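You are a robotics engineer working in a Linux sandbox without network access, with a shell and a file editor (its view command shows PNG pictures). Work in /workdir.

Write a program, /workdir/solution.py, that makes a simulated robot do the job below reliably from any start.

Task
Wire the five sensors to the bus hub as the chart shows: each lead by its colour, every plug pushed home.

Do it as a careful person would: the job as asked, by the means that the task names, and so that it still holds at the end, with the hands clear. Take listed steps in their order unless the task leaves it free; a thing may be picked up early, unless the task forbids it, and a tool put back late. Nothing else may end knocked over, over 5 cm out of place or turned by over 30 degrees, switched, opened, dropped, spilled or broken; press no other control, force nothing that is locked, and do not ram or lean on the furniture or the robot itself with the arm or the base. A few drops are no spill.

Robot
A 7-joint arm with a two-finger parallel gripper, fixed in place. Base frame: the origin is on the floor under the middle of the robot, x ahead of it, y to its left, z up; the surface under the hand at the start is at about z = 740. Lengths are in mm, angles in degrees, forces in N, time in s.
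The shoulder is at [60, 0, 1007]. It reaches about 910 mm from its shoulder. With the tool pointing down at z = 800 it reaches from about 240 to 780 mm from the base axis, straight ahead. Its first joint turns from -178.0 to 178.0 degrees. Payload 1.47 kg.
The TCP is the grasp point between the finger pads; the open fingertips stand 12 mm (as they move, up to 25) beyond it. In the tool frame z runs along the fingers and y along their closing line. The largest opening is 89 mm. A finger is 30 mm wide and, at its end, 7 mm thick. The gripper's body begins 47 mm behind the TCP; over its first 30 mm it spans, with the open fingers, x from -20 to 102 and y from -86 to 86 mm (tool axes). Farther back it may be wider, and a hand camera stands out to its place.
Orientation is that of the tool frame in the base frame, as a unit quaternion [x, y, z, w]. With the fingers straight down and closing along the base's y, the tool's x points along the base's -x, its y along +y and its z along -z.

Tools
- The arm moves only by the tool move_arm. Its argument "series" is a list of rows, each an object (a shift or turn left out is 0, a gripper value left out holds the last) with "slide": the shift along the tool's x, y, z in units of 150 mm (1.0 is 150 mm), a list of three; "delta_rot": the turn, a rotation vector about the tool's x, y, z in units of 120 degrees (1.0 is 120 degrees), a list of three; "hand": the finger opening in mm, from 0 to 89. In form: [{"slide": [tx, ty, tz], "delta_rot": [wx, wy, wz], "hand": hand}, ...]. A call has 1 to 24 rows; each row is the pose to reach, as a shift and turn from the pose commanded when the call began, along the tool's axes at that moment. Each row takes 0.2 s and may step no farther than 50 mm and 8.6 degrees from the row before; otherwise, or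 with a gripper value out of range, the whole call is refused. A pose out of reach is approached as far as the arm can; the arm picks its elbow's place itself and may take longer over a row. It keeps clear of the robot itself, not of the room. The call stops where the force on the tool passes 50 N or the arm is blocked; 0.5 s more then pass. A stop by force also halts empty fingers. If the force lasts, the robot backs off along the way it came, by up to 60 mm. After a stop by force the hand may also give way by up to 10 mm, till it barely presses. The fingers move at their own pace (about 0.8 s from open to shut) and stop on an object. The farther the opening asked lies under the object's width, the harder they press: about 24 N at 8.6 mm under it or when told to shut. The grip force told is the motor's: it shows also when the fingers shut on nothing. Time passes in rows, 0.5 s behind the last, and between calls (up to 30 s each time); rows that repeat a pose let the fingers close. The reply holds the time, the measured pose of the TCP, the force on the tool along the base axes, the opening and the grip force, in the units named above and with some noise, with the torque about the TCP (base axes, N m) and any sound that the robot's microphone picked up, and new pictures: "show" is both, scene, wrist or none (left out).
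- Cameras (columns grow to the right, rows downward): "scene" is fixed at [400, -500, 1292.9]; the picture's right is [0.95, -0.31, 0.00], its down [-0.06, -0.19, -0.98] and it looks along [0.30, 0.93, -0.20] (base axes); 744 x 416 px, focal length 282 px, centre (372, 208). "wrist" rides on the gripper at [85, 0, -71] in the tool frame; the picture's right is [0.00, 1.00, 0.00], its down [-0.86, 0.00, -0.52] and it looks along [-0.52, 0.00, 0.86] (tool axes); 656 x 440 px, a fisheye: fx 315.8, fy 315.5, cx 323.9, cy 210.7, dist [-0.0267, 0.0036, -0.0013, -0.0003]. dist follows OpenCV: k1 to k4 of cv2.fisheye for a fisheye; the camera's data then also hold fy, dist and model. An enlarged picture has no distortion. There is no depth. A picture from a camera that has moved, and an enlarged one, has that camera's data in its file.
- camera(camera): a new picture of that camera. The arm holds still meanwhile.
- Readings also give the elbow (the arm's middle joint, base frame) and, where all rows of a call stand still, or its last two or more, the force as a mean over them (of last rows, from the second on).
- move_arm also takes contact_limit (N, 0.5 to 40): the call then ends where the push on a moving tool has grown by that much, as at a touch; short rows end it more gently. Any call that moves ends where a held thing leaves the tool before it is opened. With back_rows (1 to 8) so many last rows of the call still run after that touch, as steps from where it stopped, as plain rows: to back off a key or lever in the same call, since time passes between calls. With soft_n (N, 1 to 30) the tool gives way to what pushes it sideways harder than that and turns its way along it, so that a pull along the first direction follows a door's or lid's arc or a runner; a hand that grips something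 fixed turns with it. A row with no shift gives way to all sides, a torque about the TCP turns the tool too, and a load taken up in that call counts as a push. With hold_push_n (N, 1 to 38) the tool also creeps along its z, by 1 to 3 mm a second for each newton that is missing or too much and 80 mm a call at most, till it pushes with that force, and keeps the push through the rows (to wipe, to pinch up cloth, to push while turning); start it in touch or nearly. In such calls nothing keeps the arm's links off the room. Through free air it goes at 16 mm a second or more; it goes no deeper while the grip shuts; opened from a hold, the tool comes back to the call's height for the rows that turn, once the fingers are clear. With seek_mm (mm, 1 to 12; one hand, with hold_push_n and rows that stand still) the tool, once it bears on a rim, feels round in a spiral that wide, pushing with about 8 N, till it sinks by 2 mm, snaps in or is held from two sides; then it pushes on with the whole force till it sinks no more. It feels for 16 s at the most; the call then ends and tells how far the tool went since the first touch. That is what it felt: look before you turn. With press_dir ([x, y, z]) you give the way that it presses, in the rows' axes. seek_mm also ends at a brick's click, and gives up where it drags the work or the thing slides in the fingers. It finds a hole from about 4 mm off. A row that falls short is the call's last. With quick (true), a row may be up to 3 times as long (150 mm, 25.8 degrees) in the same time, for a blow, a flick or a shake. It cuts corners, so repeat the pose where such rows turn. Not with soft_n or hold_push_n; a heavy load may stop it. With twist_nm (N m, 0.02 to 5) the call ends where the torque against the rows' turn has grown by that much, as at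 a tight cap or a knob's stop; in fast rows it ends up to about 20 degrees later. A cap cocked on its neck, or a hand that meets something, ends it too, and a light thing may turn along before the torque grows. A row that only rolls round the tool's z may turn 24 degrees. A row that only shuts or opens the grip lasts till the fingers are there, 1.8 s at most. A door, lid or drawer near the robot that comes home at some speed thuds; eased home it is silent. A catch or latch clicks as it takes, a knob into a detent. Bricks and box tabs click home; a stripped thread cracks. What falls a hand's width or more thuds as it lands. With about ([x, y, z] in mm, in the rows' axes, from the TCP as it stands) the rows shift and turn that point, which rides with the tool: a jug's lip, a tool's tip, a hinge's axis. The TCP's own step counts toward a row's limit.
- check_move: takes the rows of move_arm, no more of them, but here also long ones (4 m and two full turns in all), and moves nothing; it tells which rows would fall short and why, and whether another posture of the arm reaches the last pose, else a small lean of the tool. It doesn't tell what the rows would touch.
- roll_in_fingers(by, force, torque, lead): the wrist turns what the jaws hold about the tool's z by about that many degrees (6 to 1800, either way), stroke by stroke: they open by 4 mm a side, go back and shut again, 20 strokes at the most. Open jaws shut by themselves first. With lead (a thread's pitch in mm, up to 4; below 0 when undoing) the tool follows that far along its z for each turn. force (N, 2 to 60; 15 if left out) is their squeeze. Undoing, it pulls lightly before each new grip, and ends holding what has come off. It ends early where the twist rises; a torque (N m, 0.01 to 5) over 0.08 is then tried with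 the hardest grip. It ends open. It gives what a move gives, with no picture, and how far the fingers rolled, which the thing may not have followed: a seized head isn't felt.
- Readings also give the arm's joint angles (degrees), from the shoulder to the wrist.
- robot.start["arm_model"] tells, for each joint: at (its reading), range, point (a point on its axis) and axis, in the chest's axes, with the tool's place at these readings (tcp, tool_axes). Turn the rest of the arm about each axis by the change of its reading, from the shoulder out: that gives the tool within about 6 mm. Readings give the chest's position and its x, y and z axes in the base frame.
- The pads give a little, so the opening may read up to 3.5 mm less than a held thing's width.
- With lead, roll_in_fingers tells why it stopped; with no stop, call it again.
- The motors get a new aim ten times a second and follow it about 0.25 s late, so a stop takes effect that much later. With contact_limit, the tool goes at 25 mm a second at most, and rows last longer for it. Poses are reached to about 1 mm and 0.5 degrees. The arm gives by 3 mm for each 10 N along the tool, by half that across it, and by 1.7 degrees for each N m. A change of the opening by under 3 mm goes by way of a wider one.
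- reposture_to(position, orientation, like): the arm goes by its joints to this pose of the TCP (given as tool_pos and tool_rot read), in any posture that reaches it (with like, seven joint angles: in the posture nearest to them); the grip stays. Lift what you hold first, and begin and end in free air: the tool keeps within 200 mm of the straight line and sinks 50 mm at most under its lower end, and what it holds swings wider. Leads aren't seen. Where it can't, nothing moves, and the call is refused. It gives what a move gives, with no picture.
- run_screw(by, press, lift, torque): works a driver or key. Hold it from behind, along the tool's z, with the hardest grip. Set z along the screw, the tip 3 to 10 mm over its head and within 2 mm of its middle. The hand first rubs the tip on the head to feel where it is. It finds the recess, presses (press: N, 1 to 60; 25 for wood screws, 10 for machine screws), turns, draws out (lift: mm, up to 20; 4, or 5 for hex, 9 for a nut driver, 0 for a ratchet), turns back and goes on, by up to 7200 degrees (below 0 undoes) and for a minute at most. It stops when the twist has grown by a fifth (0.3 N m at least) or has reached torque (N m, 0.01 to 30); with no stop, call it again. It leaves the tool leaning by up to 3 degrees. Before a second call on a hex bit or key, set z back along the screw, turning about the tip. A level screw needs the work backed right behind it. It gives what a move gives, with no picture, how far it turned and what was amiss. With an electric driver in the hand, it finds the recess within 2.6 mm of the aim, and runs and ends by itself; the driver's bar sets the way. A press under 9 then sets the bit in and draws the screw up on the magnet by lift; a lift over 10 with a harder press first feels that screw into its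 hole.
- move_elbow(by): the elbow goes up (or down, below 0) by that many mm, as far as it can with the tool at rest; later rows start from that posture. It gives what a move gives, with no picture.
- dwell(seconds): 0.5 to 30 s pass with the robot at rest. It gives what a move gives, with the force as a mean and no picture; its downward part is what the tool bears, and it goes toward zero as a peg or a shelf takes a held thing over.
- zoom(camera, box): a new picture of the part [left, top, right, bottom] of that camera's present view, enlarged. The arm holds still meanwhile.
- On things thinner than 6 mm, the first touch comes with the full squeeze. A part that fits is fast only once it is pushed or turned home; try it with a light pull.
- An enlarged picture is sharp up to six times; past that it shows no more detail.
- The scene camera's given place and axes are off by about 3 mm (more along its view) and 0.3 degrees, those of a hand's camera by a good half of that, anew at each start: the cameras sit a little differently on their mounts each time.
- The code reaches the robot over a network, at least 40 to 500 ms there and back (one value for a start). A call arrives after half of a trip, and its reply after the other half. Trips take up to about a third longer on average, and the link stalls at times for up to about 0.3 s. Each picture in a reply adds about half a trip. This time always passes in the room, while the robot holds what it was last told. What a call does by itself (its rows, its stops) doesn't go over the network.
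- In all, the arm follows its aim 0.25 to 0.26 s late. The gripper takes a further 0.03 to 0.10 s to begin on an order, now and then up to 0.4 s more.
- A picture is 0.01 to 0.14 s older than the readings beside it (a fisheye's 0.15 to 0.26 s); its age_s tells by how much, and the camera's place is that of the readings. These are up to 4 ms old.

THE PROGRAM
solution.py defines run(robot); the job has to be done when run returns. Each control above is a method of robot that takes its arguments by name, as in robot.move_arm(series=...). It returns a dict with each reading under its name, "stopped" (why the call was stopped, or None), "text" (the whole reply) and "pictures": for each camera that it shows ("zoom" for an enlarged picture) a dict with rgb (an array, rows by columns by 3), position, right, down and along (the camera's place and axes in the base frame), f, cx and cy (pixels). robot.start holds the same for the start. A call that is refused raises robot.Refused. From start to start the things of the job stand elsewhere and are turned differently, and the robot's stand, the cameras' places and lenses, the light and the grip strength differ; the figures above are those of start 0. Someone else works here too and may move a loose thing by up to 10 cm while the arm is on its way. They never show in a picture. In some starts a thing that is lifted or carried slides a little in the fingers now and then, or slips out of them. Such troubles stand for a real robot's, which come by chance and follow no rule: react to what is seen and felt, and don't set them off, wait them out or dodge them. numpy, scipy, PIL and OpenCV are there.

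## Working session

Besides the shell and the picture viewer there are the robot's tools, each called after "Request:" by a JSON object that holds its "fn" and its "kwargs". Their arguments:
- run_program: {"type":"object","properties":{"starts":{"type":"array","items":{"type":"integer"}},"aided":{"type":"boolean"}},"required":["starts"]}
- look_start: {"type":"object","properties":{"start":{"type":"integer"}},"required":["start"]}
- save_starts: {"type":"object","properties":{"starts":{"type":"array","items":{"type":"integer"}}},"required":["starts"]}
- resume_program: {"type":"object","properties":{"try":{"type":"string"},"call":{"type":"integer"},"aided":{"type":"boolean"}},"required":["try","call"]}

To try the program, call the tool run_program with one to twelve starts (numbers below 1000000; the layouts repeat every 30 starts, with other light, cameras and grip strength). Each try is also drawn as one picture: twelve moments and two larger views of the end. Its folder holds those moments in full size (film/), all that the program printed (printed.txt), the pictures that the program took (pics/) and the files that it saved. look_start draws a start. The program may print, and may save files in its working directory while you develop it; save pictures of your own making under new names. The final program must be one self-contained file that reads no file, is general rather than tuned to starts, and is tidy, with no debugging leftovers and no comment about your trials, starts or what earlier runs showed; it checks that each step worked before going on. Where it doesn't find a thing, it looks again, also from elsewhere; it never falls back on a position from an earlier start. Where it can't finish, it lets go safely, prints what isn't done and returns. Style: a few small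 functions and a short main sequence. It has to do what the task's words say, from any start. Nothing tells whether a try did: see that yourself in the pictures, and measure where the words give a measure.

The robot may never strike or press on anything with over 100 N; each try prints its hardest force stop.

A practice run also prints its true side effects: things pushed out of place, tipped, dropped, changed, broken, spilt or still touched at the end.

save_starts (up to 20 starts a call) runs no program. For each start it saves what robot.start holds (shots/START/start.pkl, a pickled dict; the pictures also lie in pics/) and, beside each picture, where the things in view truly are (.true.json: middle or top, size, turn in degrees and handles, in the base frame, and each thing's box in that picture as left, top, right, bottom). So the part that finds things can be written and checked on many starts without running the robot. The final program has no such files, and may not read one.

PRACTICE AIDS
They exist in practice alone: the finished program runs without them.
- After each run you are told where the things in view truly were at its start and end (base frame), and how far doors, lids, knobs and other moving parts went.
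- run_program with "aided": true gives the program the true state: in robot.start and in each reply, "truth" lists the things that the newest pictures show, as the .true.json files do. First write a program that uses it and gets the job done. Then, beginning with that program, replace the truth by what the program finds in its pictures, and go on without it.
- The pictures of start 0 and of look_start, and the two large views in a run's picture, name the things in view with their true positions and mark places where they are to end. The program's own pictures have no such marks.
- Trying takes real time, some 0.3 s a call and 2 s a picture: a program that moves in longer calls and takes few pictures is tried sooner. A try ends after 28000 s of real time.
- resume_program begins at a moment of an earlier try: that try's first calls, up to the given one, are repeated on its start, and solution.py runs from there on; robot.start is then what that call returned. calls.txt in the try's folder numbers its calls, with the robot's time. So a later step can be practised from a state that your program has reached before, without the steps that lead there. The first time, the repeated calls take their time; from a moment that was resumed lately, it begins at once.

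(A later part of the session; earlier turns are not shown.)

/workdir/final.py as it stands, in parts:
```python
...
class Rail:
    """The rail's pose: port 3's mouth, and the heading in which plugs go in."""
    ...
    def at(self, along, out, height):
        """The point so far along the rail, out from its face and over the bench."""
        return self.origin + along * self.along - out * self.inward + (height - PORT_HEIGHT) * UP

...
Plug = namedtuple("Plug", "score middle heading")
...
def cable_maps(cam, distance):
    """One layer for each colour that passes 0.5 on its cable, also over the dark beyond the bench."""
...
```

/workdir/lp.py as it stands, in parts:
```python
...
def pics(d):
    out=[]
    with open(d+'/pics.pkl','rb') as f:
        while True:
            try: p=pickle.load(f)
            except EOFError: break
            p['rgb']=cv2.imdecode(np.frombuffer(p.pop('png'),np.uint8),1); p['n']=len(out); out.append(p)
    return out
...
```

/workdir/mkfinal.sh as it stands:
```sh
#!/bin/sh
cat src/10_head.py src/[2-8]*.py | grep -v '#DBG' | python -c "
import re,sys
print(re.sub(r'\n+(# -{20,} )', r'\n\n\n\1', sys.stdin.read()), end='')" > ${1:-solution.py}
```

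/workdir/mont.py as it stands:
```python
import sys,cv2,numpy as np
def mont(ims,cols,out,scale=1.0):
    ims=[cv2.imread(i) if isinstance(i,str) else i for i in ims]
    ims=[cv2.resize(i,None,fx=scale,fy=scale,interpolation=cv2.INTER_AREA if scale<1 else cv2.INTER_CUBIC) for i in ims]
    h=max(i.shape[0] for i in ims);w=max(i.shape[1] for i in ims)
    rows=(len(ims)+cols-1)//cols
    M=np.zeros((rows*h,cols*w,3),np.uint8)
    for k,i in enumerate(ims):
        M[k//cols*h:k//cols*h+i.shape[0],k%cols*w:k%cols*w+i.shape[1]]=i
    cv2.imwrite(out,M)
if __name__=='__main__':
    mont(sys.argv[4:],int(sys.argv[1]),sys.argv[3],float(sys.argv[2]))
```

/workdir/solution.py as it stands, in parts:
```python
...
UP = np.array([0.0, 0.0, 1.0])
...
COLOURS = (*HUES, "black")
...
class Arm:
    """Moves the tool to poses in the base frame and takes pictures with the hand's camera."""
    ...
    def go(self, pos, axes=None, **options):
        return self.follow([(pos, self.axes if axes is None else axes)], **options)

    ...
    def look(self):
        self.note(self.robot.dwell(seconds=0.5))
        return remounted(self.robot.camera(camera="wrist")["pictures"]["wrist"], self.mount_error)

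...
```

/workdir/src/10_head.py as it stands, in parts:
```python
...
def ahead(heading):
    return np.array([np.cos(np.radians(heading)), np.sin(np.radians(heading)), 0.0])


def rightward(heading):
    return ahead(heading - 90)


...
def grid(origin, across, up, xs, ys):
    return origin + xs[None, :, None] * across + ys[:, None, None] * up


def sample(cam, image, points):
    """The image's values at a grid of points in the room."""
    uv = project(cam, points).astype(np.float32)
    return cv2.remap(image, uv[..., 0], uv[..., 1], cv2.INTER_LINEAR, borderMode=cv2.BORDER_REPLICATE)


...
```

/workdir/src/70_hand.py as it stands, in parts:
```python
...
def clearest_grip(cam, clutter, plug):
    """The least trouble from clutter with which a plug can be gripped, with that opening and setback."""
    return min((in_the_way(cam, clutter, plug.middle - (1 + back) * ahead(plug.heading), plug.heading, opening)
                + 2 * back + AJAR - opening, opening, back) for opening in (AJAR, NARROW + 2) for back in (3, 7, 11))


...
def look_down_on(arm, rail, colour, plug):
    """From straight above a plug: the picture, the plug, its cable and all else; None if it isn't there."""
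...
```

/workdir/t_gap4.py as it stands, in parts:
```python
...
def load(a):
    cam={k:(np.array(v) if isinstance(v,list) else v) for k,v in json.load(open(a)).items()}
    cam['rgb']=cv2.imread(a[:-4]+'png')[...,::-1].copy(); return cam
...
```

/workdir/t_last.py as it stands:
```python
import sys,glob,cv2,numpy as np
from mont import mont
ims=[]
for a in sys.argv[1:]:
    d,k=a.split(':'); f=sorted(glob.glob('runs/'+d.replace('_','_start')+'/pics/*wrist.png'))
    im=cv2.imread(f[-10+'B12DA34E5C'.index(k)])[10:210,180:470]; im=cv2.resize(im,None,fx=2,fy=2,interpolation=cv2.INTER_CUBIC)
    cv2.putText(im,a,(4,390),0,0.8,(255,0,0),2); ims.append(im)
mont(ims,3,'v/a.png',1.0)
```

View /workdir/v/a.png

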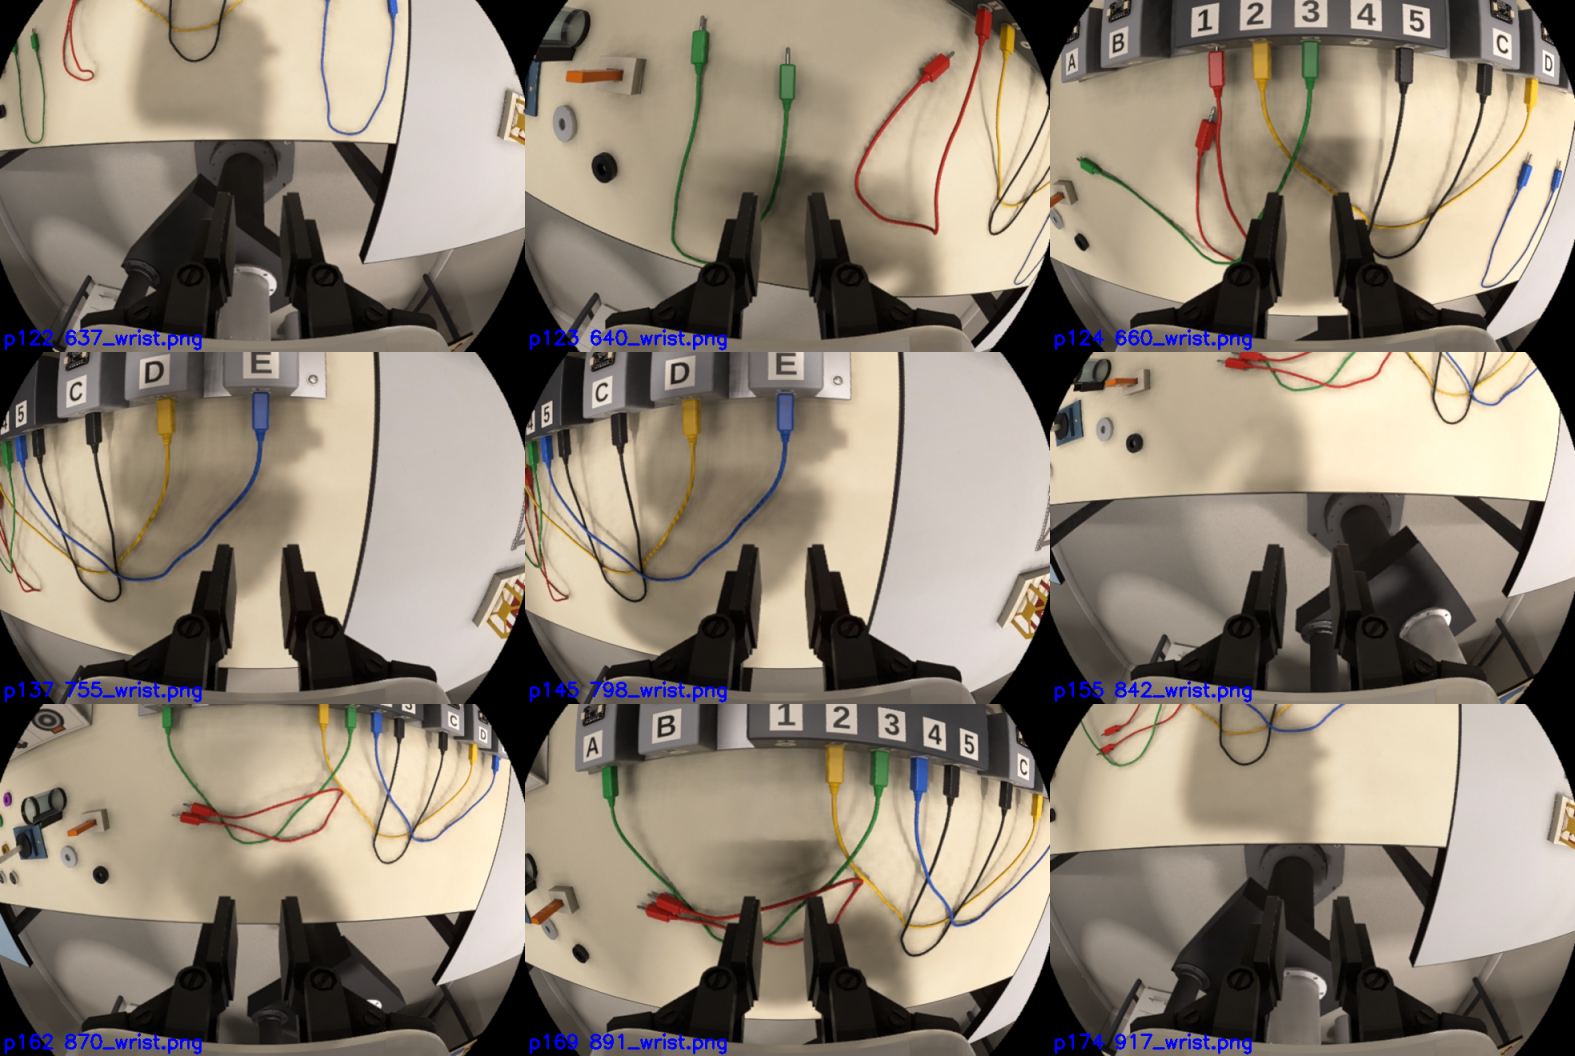

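Request:
{"fn": "run_program", "kwargs": {"starts": [50012,50015]}}

```text
start 50012: the program ran to its end; ended at 1363 s after 582 calls; force stops 0; side effects: none; picture: runs/032_start50012/film.png
truly, at the start (base frame, mm): red lead middle [248.0, 485.0, 742.0]; red plug middle [285.0, 610.0, 746.0], turned -26.0 degrees; red plug middle [327.0, 588.0, 746.0], turned -28.0 degrees; yellow lead middle [447.0, 160.0, 742.0]; yellow plug middle [475.0, 286.0, 746.0], turned -23.0 degrees; yellow plug middle [519.0, 268.0, 746.0], turned -23.0 degrees; green lead middle [338.0, 407.0, 742.0]; green plug middle [456.0, 460.0, 746.0], turned -76.0 degrees; green plug middle [467.0, 414.0, 746.0], turned -76.0 degrees; blue lead middle [88.0, 524.0, 742.0]; blue plug middle [178.0, 618.0, 746.0], turned -54.0 degrees; blue plug middle [205.0, 579.0, 746.0], turned -54.0 degrees; black lead middle [295.0, 458.0, 744.0]; black plug middle [392.0, 544.0, 746.0], turned -57.0 degrees; black plug middle [416.0, 507.0, 746.0], turned -60.0 degrees
truly, at the end (base frame, mm): red lead middle [238.0, 544.0, 754.0]; red plug middle [295.0, 663.0, 772.0], turned -45.0 degrees; red plug middle [352.0, 607.0, 772.0], turned -45.0 degrees; yellow lead middle [390.0, 415.0, 756.0]; yellow plug middle [377.0, 582.0, 772.0], turned -45.0 degrees; yellow plug middle [557.0, 401.0, 772.0], turned -45.0 degrees; green lead middle [242.0, 554.0, 757.0]; green plug middle [246.0, 713.0, 772.0], turned -45.0 degrees; green plug middle [402.0, 557.0, 772.0], turned -45.0 degrees; blue lead middle [439.0, 366.0, 757.0]; blue plug middle [426.0, 532.0, 772.0], turned -45.0 degrees; blue plug middle [607.0, 352.0, 772.0], turned -45.0 degrees; black lead middle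 [385.0, 397.0, 754.0]; black plug middle [451.0, 508.0, 772.0], turned -45.0 degrees; black plug middle [508.0, 451.0, 772.0], turned -45.0 degrees
The green lead didn't get to its lane at this attempt.
All ten plugs are home.

start 50015: the program ran to its end; ended at 1286 s after 604 calls; force stops 0; side effects: none; picture: runs/032_start50015/film.png
truly, at the start (base frame, mm): red lead middle [207.0, 441.0, 743.0]; red plug middle [228.0, 569.0, 746.0], turned -22.0 degrees; red plug middle [274.0, 552.0, 746.0], turned -17.0 degrees; yellow lead middle [328.0, 207.0, 741.0]; yellow plug middle [378.0, 326.0, 746.0], turned -34.0 degrees; yellow plug middle [418.0, 300.0, 746.0], turned -34.0 degrees; green lead middle [321.0, 387.0, 742.0]; green plug middle [419.0, 472.0, 746.0], turned -60.0 degrees; green plug middle [443.0, 431.0, 746.0], turned -60.0 degrees; blue lead middle [77.0, 623.0, 742.0]; blue plug middle [137.0, 738.0, 746.0], turned -38.0 degrees; blue plug middle [175.0, 708.0, 746.0], turned -38.0 degrees; black lead middle [251.0, 478.0, 744.0]; black plug middle [343.0, 582.0, 746.0], turned -51.0 degrees; black plug middle [361.0, 527.0, 746.0], turned -43.0 degrees
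truly, at the end (base frame, mm): red lead middle [195.0, 597.0, 762.0]; red plug middle [317.0, 642.0, 772.0], turned -155.0 degrees; red plug middle [260.0, 699.0, 772.0], turned 132.0 degrees; yellow lead middle [355.0, 451.0, 757.0]; yellow plug middle [342.0, 617.0, 772.0], turned -45.0 degrees; yellow plug middle [522.0, 437.0, 772.0], turned -45.0 degrees; green lead middle [208.0, 589.0, 756.0]; green plug middle [211.0, 748.0, 772.0], turned -45.0 degrees; green plug middle [366.0, 593.0, 772.0], turned -45.0 degrees; blue lead middle [402.0, 402.0, 757.0]; blue plug middle [391.0, 568.0, 772.0], turned -45.0 degrees; blue plug middle [571.0, 387.0, 772.0], turned -45.0 degrees; black lead middle [351.0, 432.0, 755.0]; black plug middle [472.0, 486.0, 772.0], turned 135.0 degrees; black plug middle [416.0, 543.0, 772.0], turned 135.0 degrees
All ten plugs are home.
```

```bash
cd /workdir && ls runs/031_start50012/pics/*.png | sed 's/.*\///; s/_.*//' | sort -n | tr '\n' ' '; echo; grep -E "camera|zoom" runs/031_start50012/calls.txt | cut -d' ' -f1 | tr '\n' ' '; echo; wc -l runs/031_start50012/calls.txt; tail -3 runs/031_start50012/calls.txt; cat runs/031_start50012/pics/984_wrist.json | head -c 900
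```

```text
000 000 002 006 010 013 017 021 024 028 029 034 038 042 045 049 070 073 077 080 084 105 109 112 115 119 138 141 145 148 151 169 172 175 179 182 201 204 207 210 229 232 236 239 242 245 259 262 265 269 272 291 294 297 300 303 306 338 341 344 347 350 353 357 360 380 384 387 390 393 396 400 417 420 423 426 429 445 448 451 454 458 477 480 483 501 504 507 510 513 516 538 541 544 565 568 571 574 577 580 597 600 603 606 609 628 631 634 637 640 660 663 667 670 692 695 698 701 704 707 731 734 737 755 758 769 783 786 789 792 795 798 801 804 807 810 814 817 820 836 839 842 846 849 852 855 858 867 870 873 876 879 882 885 888 891 894 908 911 914 917 920 923 926 936 939 942 945 948 951 954 972 975 978 981 984 1006 1009 1013 1016 1037 1040 1043 1046 1049 1052 1055 1058 1061 1064 1067 
2 5 8 11 14 17 20 23 24 28 31 34 37 40 55 58 61 64 67 84 87 90 93 96 112 115 118 121 124 139 142 145 148 151 168 171 174 177 195 198 201 204 207 210 223 226 229 232 235 252 255 258 261 264 267 297 300 303 306 309 312 315 318 337 341 344 347 350 353 356 372 375 378 381 384 399 402 405 408 411 430 433 436 453 456 459 462 465 468 489 492 495 515 518 521 524 527 530 545 548 551 554 557 575 578 581 584 587 607 610 613 616 638 641 644 647 650 653 676 679 682 699 702 713 727 730 733 736 739 742 745 748 751 754 757 760 763 779 782 785 788 791 794 797 800 809 812 815 818 821 824 827 830 833 836 849 852 855 858 861 864 867 877 880 883 886 889 892 895 912 915 918 921 924 946 949 952 955 976 979 982 985 988 991 994 997 1000 1003 1006 
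1007 runs/031_start50012/calls.txt
1005 2227.5 s dwell
1006 2227.8 s camera
1007 2230.2 s move_arm
{"position": [140.4, 621.2, 946.1], "right": [0.1254, -0.9921, 0.0018], "down": [-0.9374, -0.118, 0.3277], "along": [-0.3248, -0.0429, -0.9448], "f": 315.8, "cx": 323.9, "cy": 210.7, "fy": 315.5, "dist": [-0.0267, 0.0036, -0.0013, -0.0003], "model": "fisheye", "age_s": 0.216}
```

```bash
cd /workdir && cat > t_p.py <<'E'
import glob,cv2,sys,re
from mont import mont
f=sorted((x for x in glob.glob('runs/'+sys.argv[1].replace('_','_start')+'/pics/*.png') if 'scene' not in x),key=lambda x:int(re.search(r'/(\d+)_[a-z]+.png',x).group(1)))
ims=[]
for p in map(int,sys.argv[2:]):
    im=cv2.imread(f[p]); cv2.putText(im,f'p{p}',(4,430),0,0.8,(255,0,0),2); ims.append(im)
mont(ims,3,'v/a.png',0.8)
E
sed -i "s#f=sorted(glob.glob('runs/'+d.replace('_','_start')+'/pics/\*wrist.png'))#f=sorted(glob.glob('runs/'+d.replace('_','_start')+'/pics/*wrist.png'),key=lambda x:int(x.split('/')[-1].split('_')[0]))#" t_last.py
python t_p.py 031_50012 123 124 137 145 155 162 169 174 178
```

```text
(no output)
```

View /workdir/v/a.png

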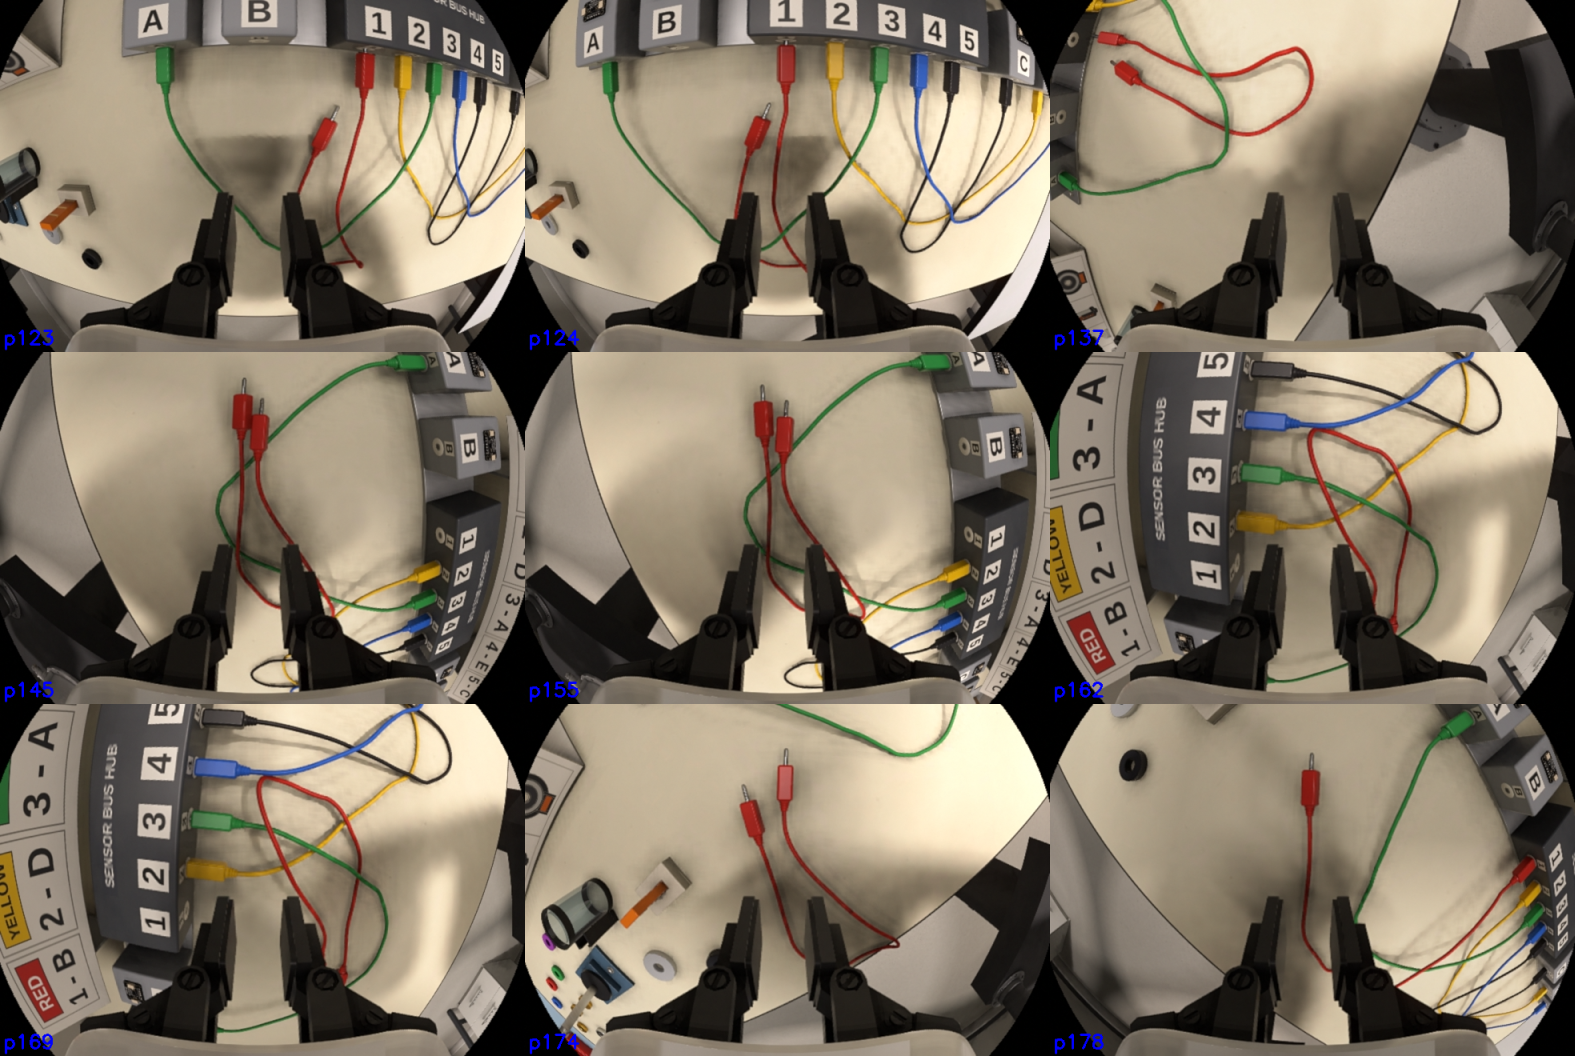

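```bash
cd /workdir && python t_p.py 031_50012 35 38 39 44 49 55 56 63 64 70 75 77
```

```text
(no output)
```

View /workdir/v/a.png

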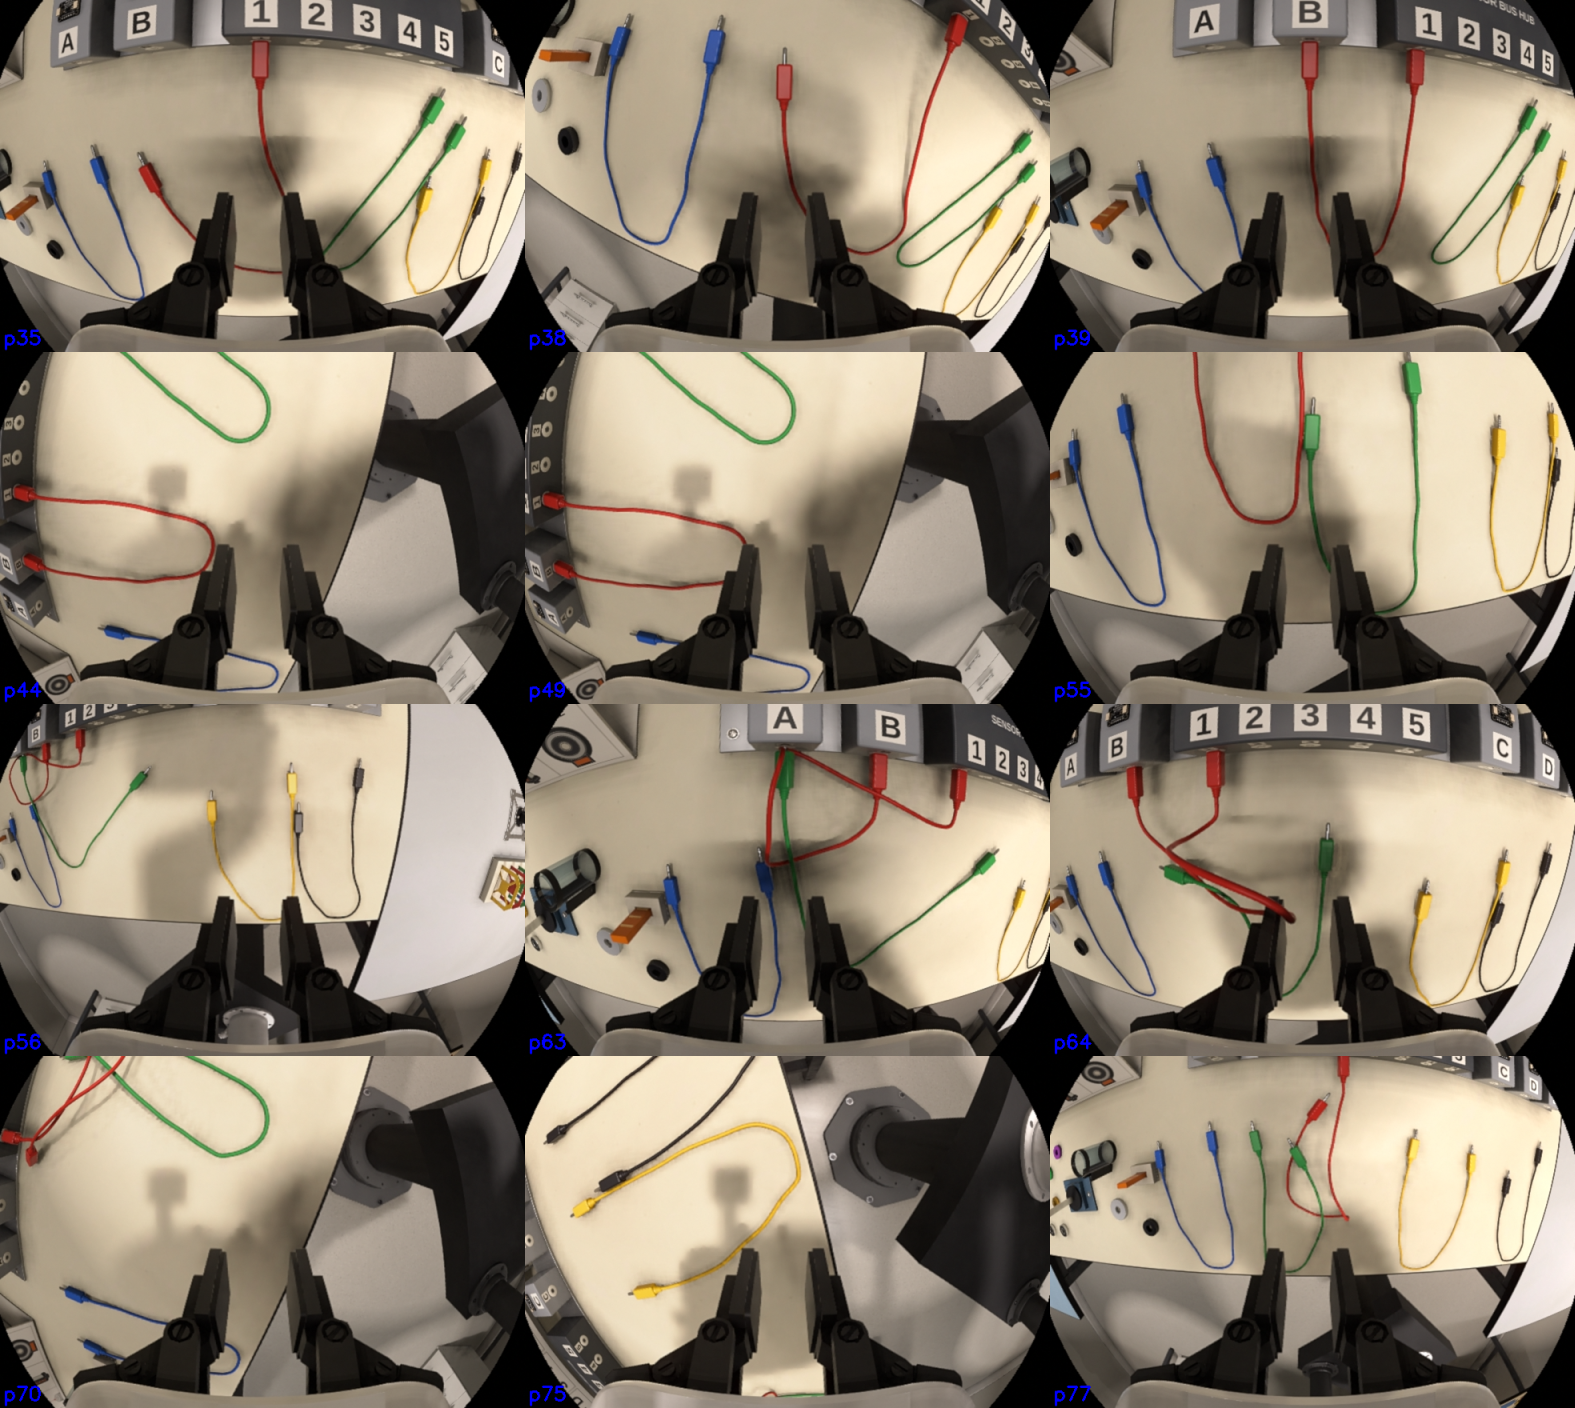

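```bash
cd /workdir && cat > t_calls.py <<'E'
import sys
L=[l.split() for l in open('runs/'+sys.argv[1].replace('_','_start')+'/calls.txt')]
s='';last=0;p=0;mv=False
for l in L:
    n,t,_,c=l[:4]; d=float(t)-last; last=float(t)
    if c=='reposture_to': s+=' R'; mv=False
    elif c in('camera','zoom'): p+=1; s+=f'p{p}'; mv=False
    elif c!='dwell':
        if not mv: s+=f'\n[{n}]'
        mv=True; s+=f' {d:.1f}'
import re
print(re.sub(r'( Rp\d+)+( Rp\d+)',r' ..\2',s))
E
python t_calls.py 031_50015; du -sh runs; ls runs/*/pics.pkl | wc -l; ls runs/*/pics.pkl | sed 's/runs.//; s/_.*//' | sort | uniq -c | tr '\n' ' '; df -h . | tail -1
```

```text
p1 .. Rp8p9
[25] 1.9 .. Rp14 R
[42] 1.2 2.2 2.9 0.9 1.5 15.0 5.3 19.8 1.2 1.7 1.4 .. Rp19 R
[69] 1.2 1.0 1.0 2.3 1.0 2.7 1.0 1.4 15.0 2.7 20.0 1.2 1.6 1.2 .. Rp24 R
[99] 1.2 2.2 1.0 1.0 1.0 2.6 1.0 1.6 15.0 12.3 20.1 1.2 1.6 1.2 .. Rp29 R
[129] 1.2 1.0 2.2 1.0 3.0 1.0 1.5 14.0 5.6 20.1 1.2 1.6 1.2 .. Rp34
[157] 2.4 1.0 2.2 1.0 3.0 1.6 4.0 7.5 1.0 2.4 1.2 1.4 1.6 17.2 1.0 1.6 1.0 1.2 1.8 16.8 1.0 1.6 1.0 1.4 1.5 17.0 1.0 2.2 1.6 7.9 1.0 1.0 2.8 1.3 1.2 1.6 .. Rp41
[214] 2.4 1.0 2.2 1.0 1.0 1.0 3.0 1.2 3.3 7.7 1.1 2.4 1.2 1.2 1.5 5.3 1.0 1.2 1.0 1.2 1.7 16.6 1.0 1.6 2.0 .. Rp44
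[248] 1.6 2.3 3.0 1.3 1.3 1.6 .. Rp50
[272] 1.7 1.0 2.2 1.0 3.2 1.2 1.2 1.6 .. Rp56
[298] 1.7 1.0 2.2 1.0 1.0 3.0 1.2 1.2 1.6 .. Rp62
[325] 1.6 1.0 2.2 1.0 1.0 3.2 1.2 1.2 1.6 .. Rp68 R
[353] 1.2 1.0 2.2 1.0 2.7 1.0 1.4 9.7 1.8 13.1 1.2 1.6 1.2 .. Rp73
[381] 1.6 1.0 2.2 1.0 3.2 2.0 3.2 2.4 2.4 1.2 1.2 1.8 1.8 1.1 1.1 1.6 .. Rp79 R
[416] 1.2 1.0 2.2 1.0 3.0 1.1 1.0 1.4 15.1 5.7 20.0 1.2 1.6 1.2 .. Rp84 R
[446] 1.2 1.0 2.2 1.0 2.8 1.0 1.2 15.2 16.1 19.9 1.2 1.6 1.2 .. Rp89 R
[475] 2.0 1.0 1.0 2.2 1.0 3.0 2.4 1.0 1.4 15.6 7.4 20.0 1.2 1.6 1.2 .. Rp94
[505] 2.2 1.0 2.2 3.0 1.4 3.3 7.6 1.0 1.0 2.4 1.2 1.2 1.8 1.9 1.0 1.2 1.6 .. Rp97
[531] 1.6 1.0 2.3 1.0 1.0 3.0 1.4 3.3 4.2 2.4 1.2 1.2 1.8 1.9 1.0 1.6 1.6 .. Rp103
[566] 2.2 1.0 2.2 1.0 3.0 1.4 3.3 9.9 1.0 1.0 2.4 1.2 1.2 1.8 1.8 1.0 1.2 1.6 .. Rp106
[593] 1.6 2.2 1.0 3.0 1.4 2.2 3.1 8.7 1.0 2.3 1.3 1.2 1.8 1.7 1.0 1.6 1.6 .. Rp112 R
[629] 1.2 1.8 2.2 1.0 1.0 2.9 1.0 1.4 15.0 18.0 20.1 1.2 1.6 1.2 .. Rp117
[658] 2.3 1.0 1.0 2.2 1.0 1.0 3.0 1.4 3.3 10.0 1.0 2.4 1.2 1.3 1.7 1.8 1.0 1.6 1.6 .. Rp121
[689] 1.7 1.0 2.2 1.0 1.0 1.0 3.0 1.4 3.3 4.5 2.4 1.2 1.2 1.8 1.9 1.0 1.2 1.6 .. Rp127
[725] 1.5 1.0 2.2 1.0 3.0 1.6 3.3 10.3 1.0 1.0 2.4 1.4 1.2 1.8 1.8 1.0 1.2 1.6 .. Rp130
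[752] 1.7 1.0 1.0 2.2 1.0 3.0 1.4 3.3 3.6 1.0 2.4 1.2 1.2 1.8 1.9 1.0 1.6 1.7 .. Rp141
[803] 2.1
9.2G	runs
108
      4 007       3 008       4 009       1 010       1 011       8 012       1 013       8 014       1 015       1 016      10 017       2 018      12 019       1 020      12 021       8 022       1 026       6 027       6 028       8 029       8 030       2 032 /dev/vda        252G   11G   71G  14% /
```

```bash
cd /workdir && python t_p.py 031_50015 34 41 42 44 50 68 73 74 141
```

```text
(no output)
```

View /workdir/v/a.png

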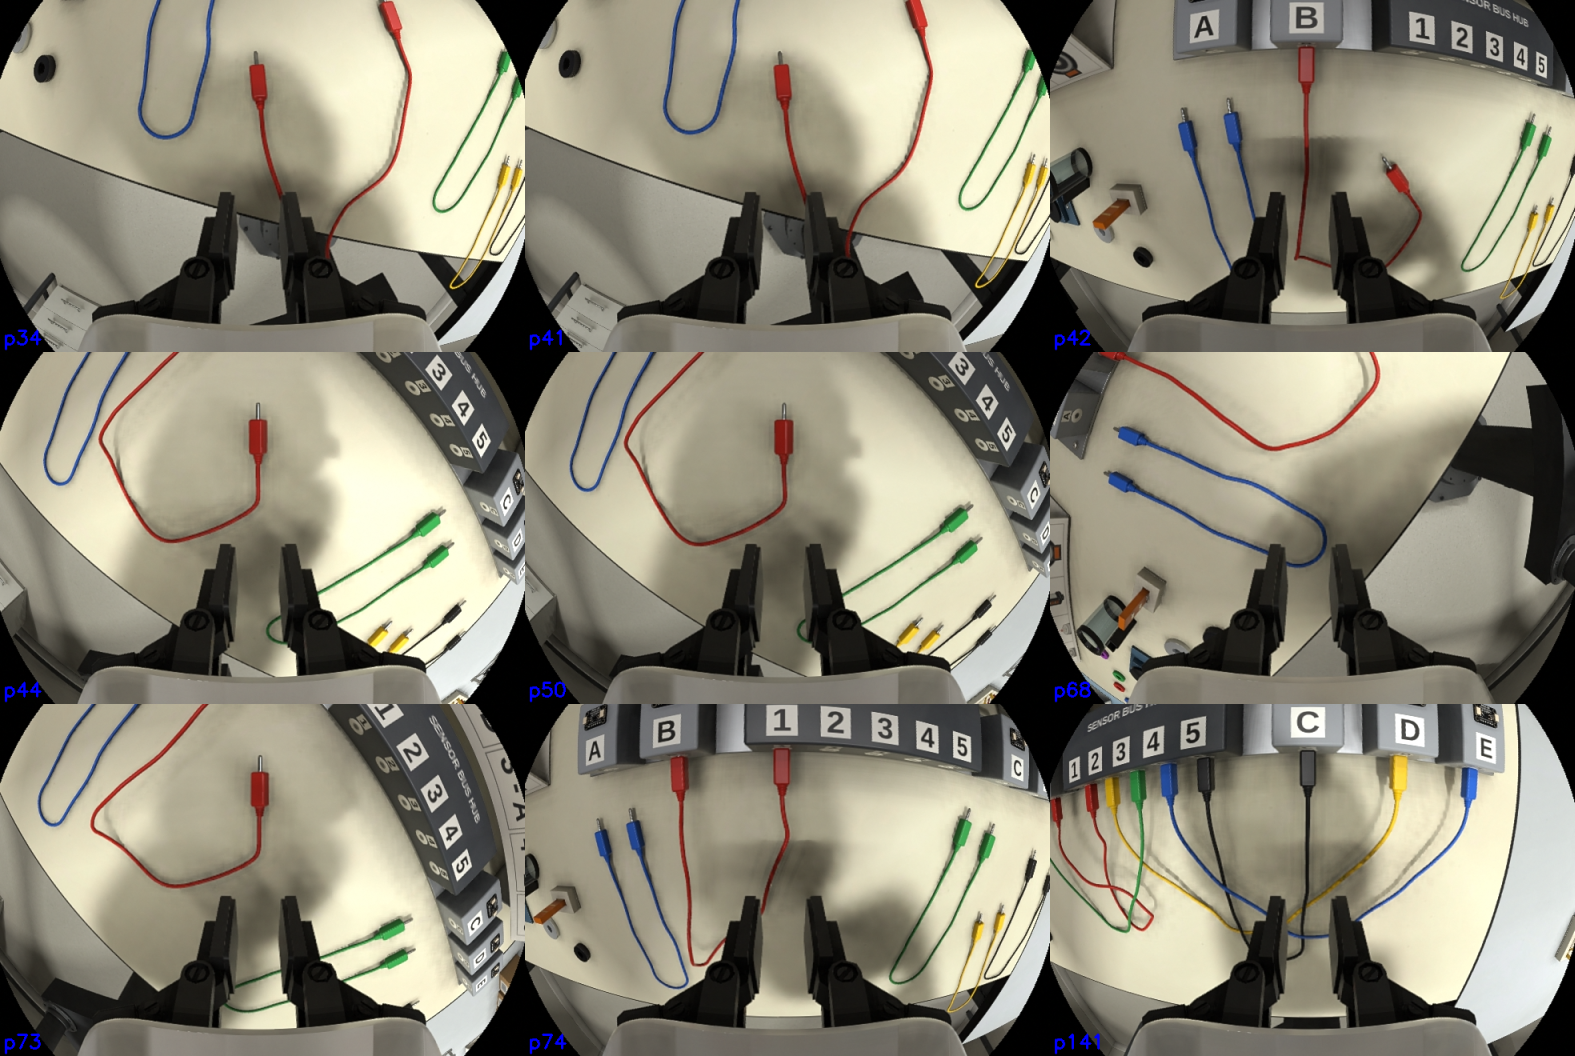

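```bash
cd /workdir && grep -n "DBG" src/70_hand.py src/80_job.py src/20_arm.py | cut -c1-260; cat lp.py | head -30; grep -n -A12 "=====" runs/032_start50012/log.txt | grep -v "      \." | head -20 | cut -c1-200
```

```text
src/70_hand.py:46:    dbg('down', arm.pos - pos)  #DBG
src/70_hand.py:58:    dbg('shut', arm.opening)  #DBG
src/70_hand.py:100:        dbg('seek')  #DBG
src/70_hand.py:102:    dbg('pushed', rail.local(grip.front(arm)), arm.heard)  #DBG
src/70_hand.py:121:    dbg('stage1', rail.local(grip.front(arm)) - [PORTS[port], 0, PORT_HEIGHT])  #DBG
src/70_hand.py:153:    dbg('hook', sample(cam, clutter, beside).sum())  #DBG
src/80_job.py:47:    dbg('SEEN', len(views), ' '.join(f"{COLOURS[l][:3]}({rail.local(p.middle)[0]:.0f},{rail.local(p.middle)[1]:.0f},{wrap(p.heading - rail.heading):.0f}|{p.score:.2f})" for (l, e), p in job.loose.items()))  #DBG
src/80_job.py:69:    dbg('=====', COLOURS[lead], end, 14j)  #DBG
src/80_job.py:72:        dbg('not there')  #DBG
src/80_job.py:76:    dbg('trouble', trouble, opening, back, 'score', plug.score, 'at', rail.local(plug.middle)[:2], wrap(plug.heading - rail.heading))  #DBG
src/80_job.py:113:    dbg('=====', COLOURS[lead], 0, complex(lane, 315))  #DBG
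src/80_job.py:135:        dbg('UNPLUGGED')  #DBG
src/80_job.py:180:    robot = Spy(robot)  #DBG
src/80_job.py:183:    arm.dbg_rail = rail and (rail.origin, rail.heading)  #DBG
src/20_arm.py:23:        dbg_reply(self)  #DBG
src/20_arm.py:82:            dbg('refused')  #DBG
src/20_arm.py:86:Arm.look = (lambda f: lambda s: dbg_pic(s, f(s)))(Arm.look); Arm.zoom = (lambda f: lambda s, *a: dbg_pic(s, f(s, *a)))(Arm.zoom)  #DBG
import pickle,cv2,numpy as np,sys,glob
def pics(d):
    out=[]
    with open(d+'/pics.pkl','rb') as f:
        while True:
            try: p=pickle.load(f)
            except EOFError: break
            p['rgb']=cv2.imdecode(np.frombuffer(p.pop('png'),np.uint8),1); p['n']=len(out); out.append(p)
    return out
def tag(p):
    im=p['rgb'][:,:,::-1].copy(); cv2.putText(im,f"{p['n']} t{p['t']:.0f}",(4,im.shape[0]-8),0,0.8,(0,255,255),2); return im
if __name__=='__main__':
    from mont import mont
    ims=[]
    for a in sys.argv[3:]:
        d,ns=a.split(':'); P=pics(glob.glob('runs/'+d.replace('_','_start'))[0])
        ims+=[tag(P[int(n)]) for n in ns.split(',')]
    mont(ims,int(sys.argv[1]),'v/a.png',float(sys.argv[2]))
45:61 ===== yellow 0 (195+315j)
48-71 pic 13 fisheye
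49-71 spot at 20 [332.0, 342.0] -10 bend (343+341j)
55-83 down [-0.49, 0.11, 4.15]
--
80:151 ===== black 0 (310+315j)
83-162 pic 18 fisheye
84-162 spot at 48 [-44.0, 215.0] -93 bend (-26+240j)
89-173 down [0.35, 0.01, 4.15]
92-175 pinch 2.6 5.35
--
114:249 ===== blue 0 (-265+315j)
117-260 pic 23 fisheye
118-260 spot at 3 [-215.0, 340.0] -10 bend (-216+340j)
123-272 down [0.77, 0.94, 4.25]
126-274 pinch 2.0 5.25
--
148:340 ===== red 0 (-111.66666666666666+315j)
151-352 pic 28 fisheye
152-352 spot at 5 [-29.0, 250.0] 24 bend (-31+251j)
```

```bash
cd /workdir && ./mkfinal.sh v/S.py >/dev/null; cp v/S.py S.py; cat > t_hang.py <<'E'
import glob,re,pickle,numpy as np,sys,cv2
from multiprocessing import Pool
import S
from lp import pics
def one(d):
    L=[l.rstrip() for l in open(d+'/log.txt') if not l.startswith('      .')]
    if not any(' trouble ' in l for l in L): return []
    P=pics(d); out=[]; seated=set(); cur=None; lastpic=None
    for i,l in enumerate(L):
        w=l.split()
        if len(w)<2: continue
        if w[1]=='=====': cur=(w[2],w[3])
        elif w[1]=='pic': lastpic=int(w[2])
        elif w[1]=='pushed' and 'snap' in l: seated.add(cur[0])
        elif w[1]=='trouble':
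            m=re.search(r'at \[(.*?), (.*?)\] (\S+)',l)
            if not m or not P[lastpic].get('rail'): continue
            cam=P[lastpic]; rail=S.Rail(*cam['rail'])
            cam=dict(cam,**{k:np.array(cam[k],float) for k in('position','right','down','along')})
            plug=S.Plug(1,rail.at(float(m[1]),float(m[2]),6),rail.heading+float(m[3]))
            class A: pass
            S.view_over=lambda *a: cam
            s=S.look_down_on(None,rail,cur[0],plug)
            if s is None: continue
            _,plug,cable,clutter=s
            tr,op,back=S.clearest_grip(cam,clutter,plug)
            maps=S.cable_maps(cam,200)
            rest=[]
            for l2 in L[i+1:]:
                w2=l2.split()
                if len(w2)>1 and w2[1] in('=====','plan','SEEN'): break
                rest.append(l2)
            txt=' '.join(rest)
            res='tug' if ' tug' in txt else ('snap' if 'snap' in txt else 'fail')
            if 'seek' in txt: res+='+seek'
            # local patches, 1 mm
            g=S.grid(plug.middle,S.rightward(plug.heading),S.ahead(plug.heading),np.arange(-40,41.),np.arange(-50,51.))
            out.append(dict(d=d[5:],n=lastpic,col=cur[0],seated=sorted(seated),tr=tr,op=op,back=back,res=res,at=(float(m[1]),float(m[2])),
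               rgb=S.sample(cam,cam['rgb'],S.grid(plug.middle,S.rightward(plug.heading),S.ahead(plug.heading),np.arange(-40,40,.4),np.arange(50,-50,-.4))),
               cl=S.sample(cam,clutter,g),maps=np.array([S.sample(cam,m_,g) for m_ in cv2.split(maps)])))
    return out
if __name__=='__main__':
    ds=[d[:-9] for d in sorted(glob.glob('runs/*/pics.pkl')) if int(d[5:8])>=12]
    with Pool(4) as p: R=sum(p.map(one,ds),[])
    pickle.dump(R,open('hang.pkl','wb')); print(len(R))
E
nproc; time python t_hang.py
```

```text
2
998
real	5m7.492s
user	9m23.932s
sys	0m23.516s
```

```bash
cd /workdir && ls -la hang.pkl solution.py final_v2.py && grep -c DBG solution.py; cat > t_hang2.py <<'E'
import pickle,numpy as np,cv2,S
from collections import Counter
R=pickle.load(open('hang.pkl','rb'))
x,y=np.meshgrid(np.arange(-40,41.),np.arange(-50,51.))
for r in R:
    idx=[S.COLOURS.index(c) for c in r['seated']]
    m=(r['maps'][idx].max(0)>0.5) if idx else np.zeros_like(x,bool)
    h=r['cl']*m
    zone=(abs(x)<=r['op']/2+8)&(abs(y+1+r['back'])<=16)
    r['h']=(h*zone).sum()
    r['h2']=(h*((abs(x)<=19)&(y>-28)&(y<30))).sum()
print(Counter((r['tr']>30,r['h']>8,r['res']) for r in R))
print(np.histogram([r['h'] for r in R],[0,1,3,5,8,15,30,60,1000])[0])
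sel=sorted([r for r in R if r['h']>3],key=lambda r:-r['h'])
ims=[]
for r in sel[:60]:
    im=np.ascontiguousarray(r['rgb'][:,:,::-1]); 
    cv2.putText(im,f"{r['d'].replace('start','')} {r['n']}",(2,12),0,0.45,(255,0,0),1)
    cv2.putText(im,f"h{r['h']:.0f} T{r['tr']:.0f} {r['res']}",(2,244),0,0.5,(255,0,255),2); ims.append(im)
from mont import mont
mont(ims,10,'v/a.png',0.8); print(len(sel))
E
python t_hang2.py
```

```text
-rw-r--r-- 1 agent agent     53074 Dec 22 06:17 final_v2.py
-rw-r--r-- 1 agent agent 345938539 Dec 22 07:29 hang.pkl
-rw-r--r-- 1 agent agent     57383 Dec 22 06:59 solution.py
28
Counter({(np.False_, np.False_, 'snap'): 532, (np.False_, np.False_, 'snap+seek'): 174, (np.False_, np.False_, 'fail'): 115, (np.False_, np.False_, 'fail+seek'): 31, (np.True_, np.True_, 'fail'): 28, (np.True_, np.True_, 'tug'): 27, (np.True_, np.False_, 'snap'): 17, (np.True_, np.False_, 'fail'): 16, (np.True_, np.False_, 'snap+seek'): 12, (np.True_, np.True_, 'snap+seek'): 11, (np.True_, np.True_, 'snap'): 10, (np.True_, np.False_, 'tug'): 9, (np.True_, np.False_, 'fail+seek'): 8, (np.True_, np.True_, 'fail+seek'): 7, (np.False_, np.False_, 'tug'): 1})
[895   9   3   6  13  20  28  24]
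94
```

```bash
cd /workdir && cp final_v2.py solution.py && grep -c DBG solution.py; cp -r src src_v5
```

```text
0
```

View /workdir/v/a.png

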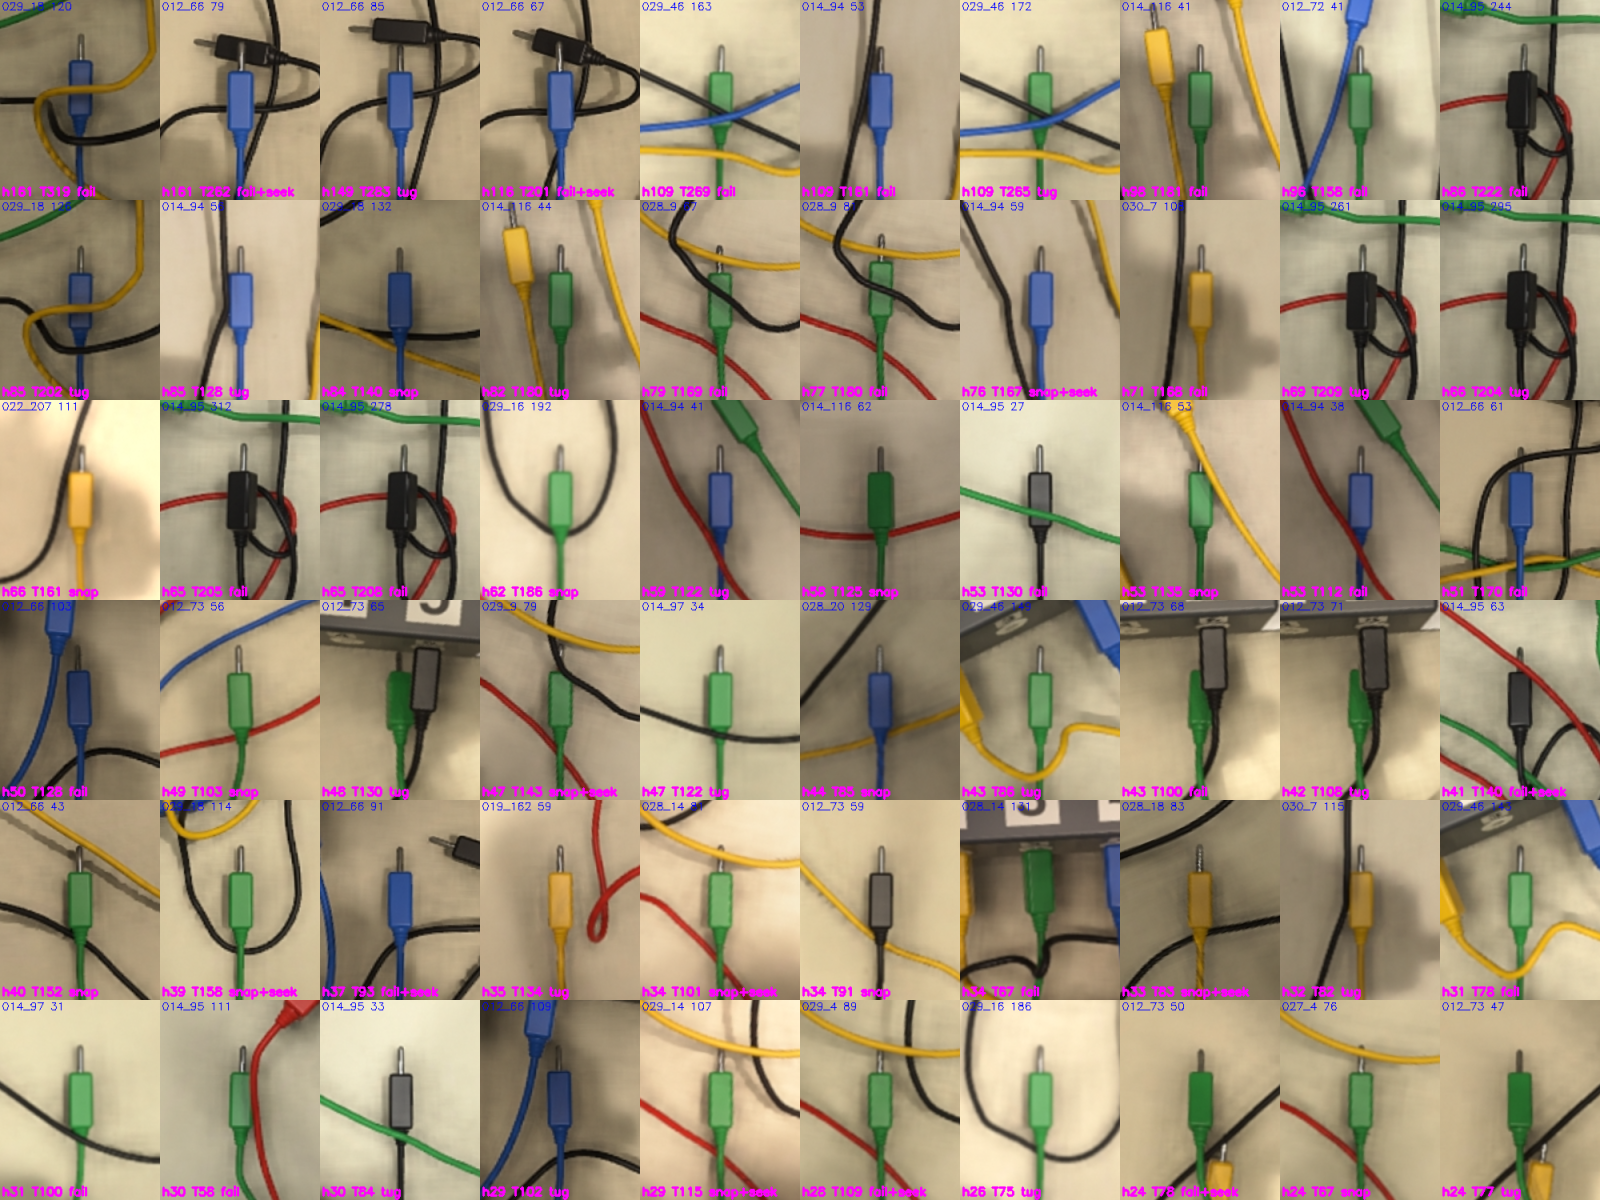

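```bash
cd /workdir && cat final_v2.py > solution.py && cat >> solution.py <<'E'


def run(robot):
    arm = Arm(robot)
    print(robot.start["text"])
    robot.camera(camera="wrist")
    for k in range(5):
        ok = arm.go(arm.pos + 50 * UP, step=5, contact_limit=8)
        print(ok, arm.pos, arm.force, arm.opening, arm.reply["stopped"], arm.heard)
        arm.look()
E
```

```text
(no output)
```

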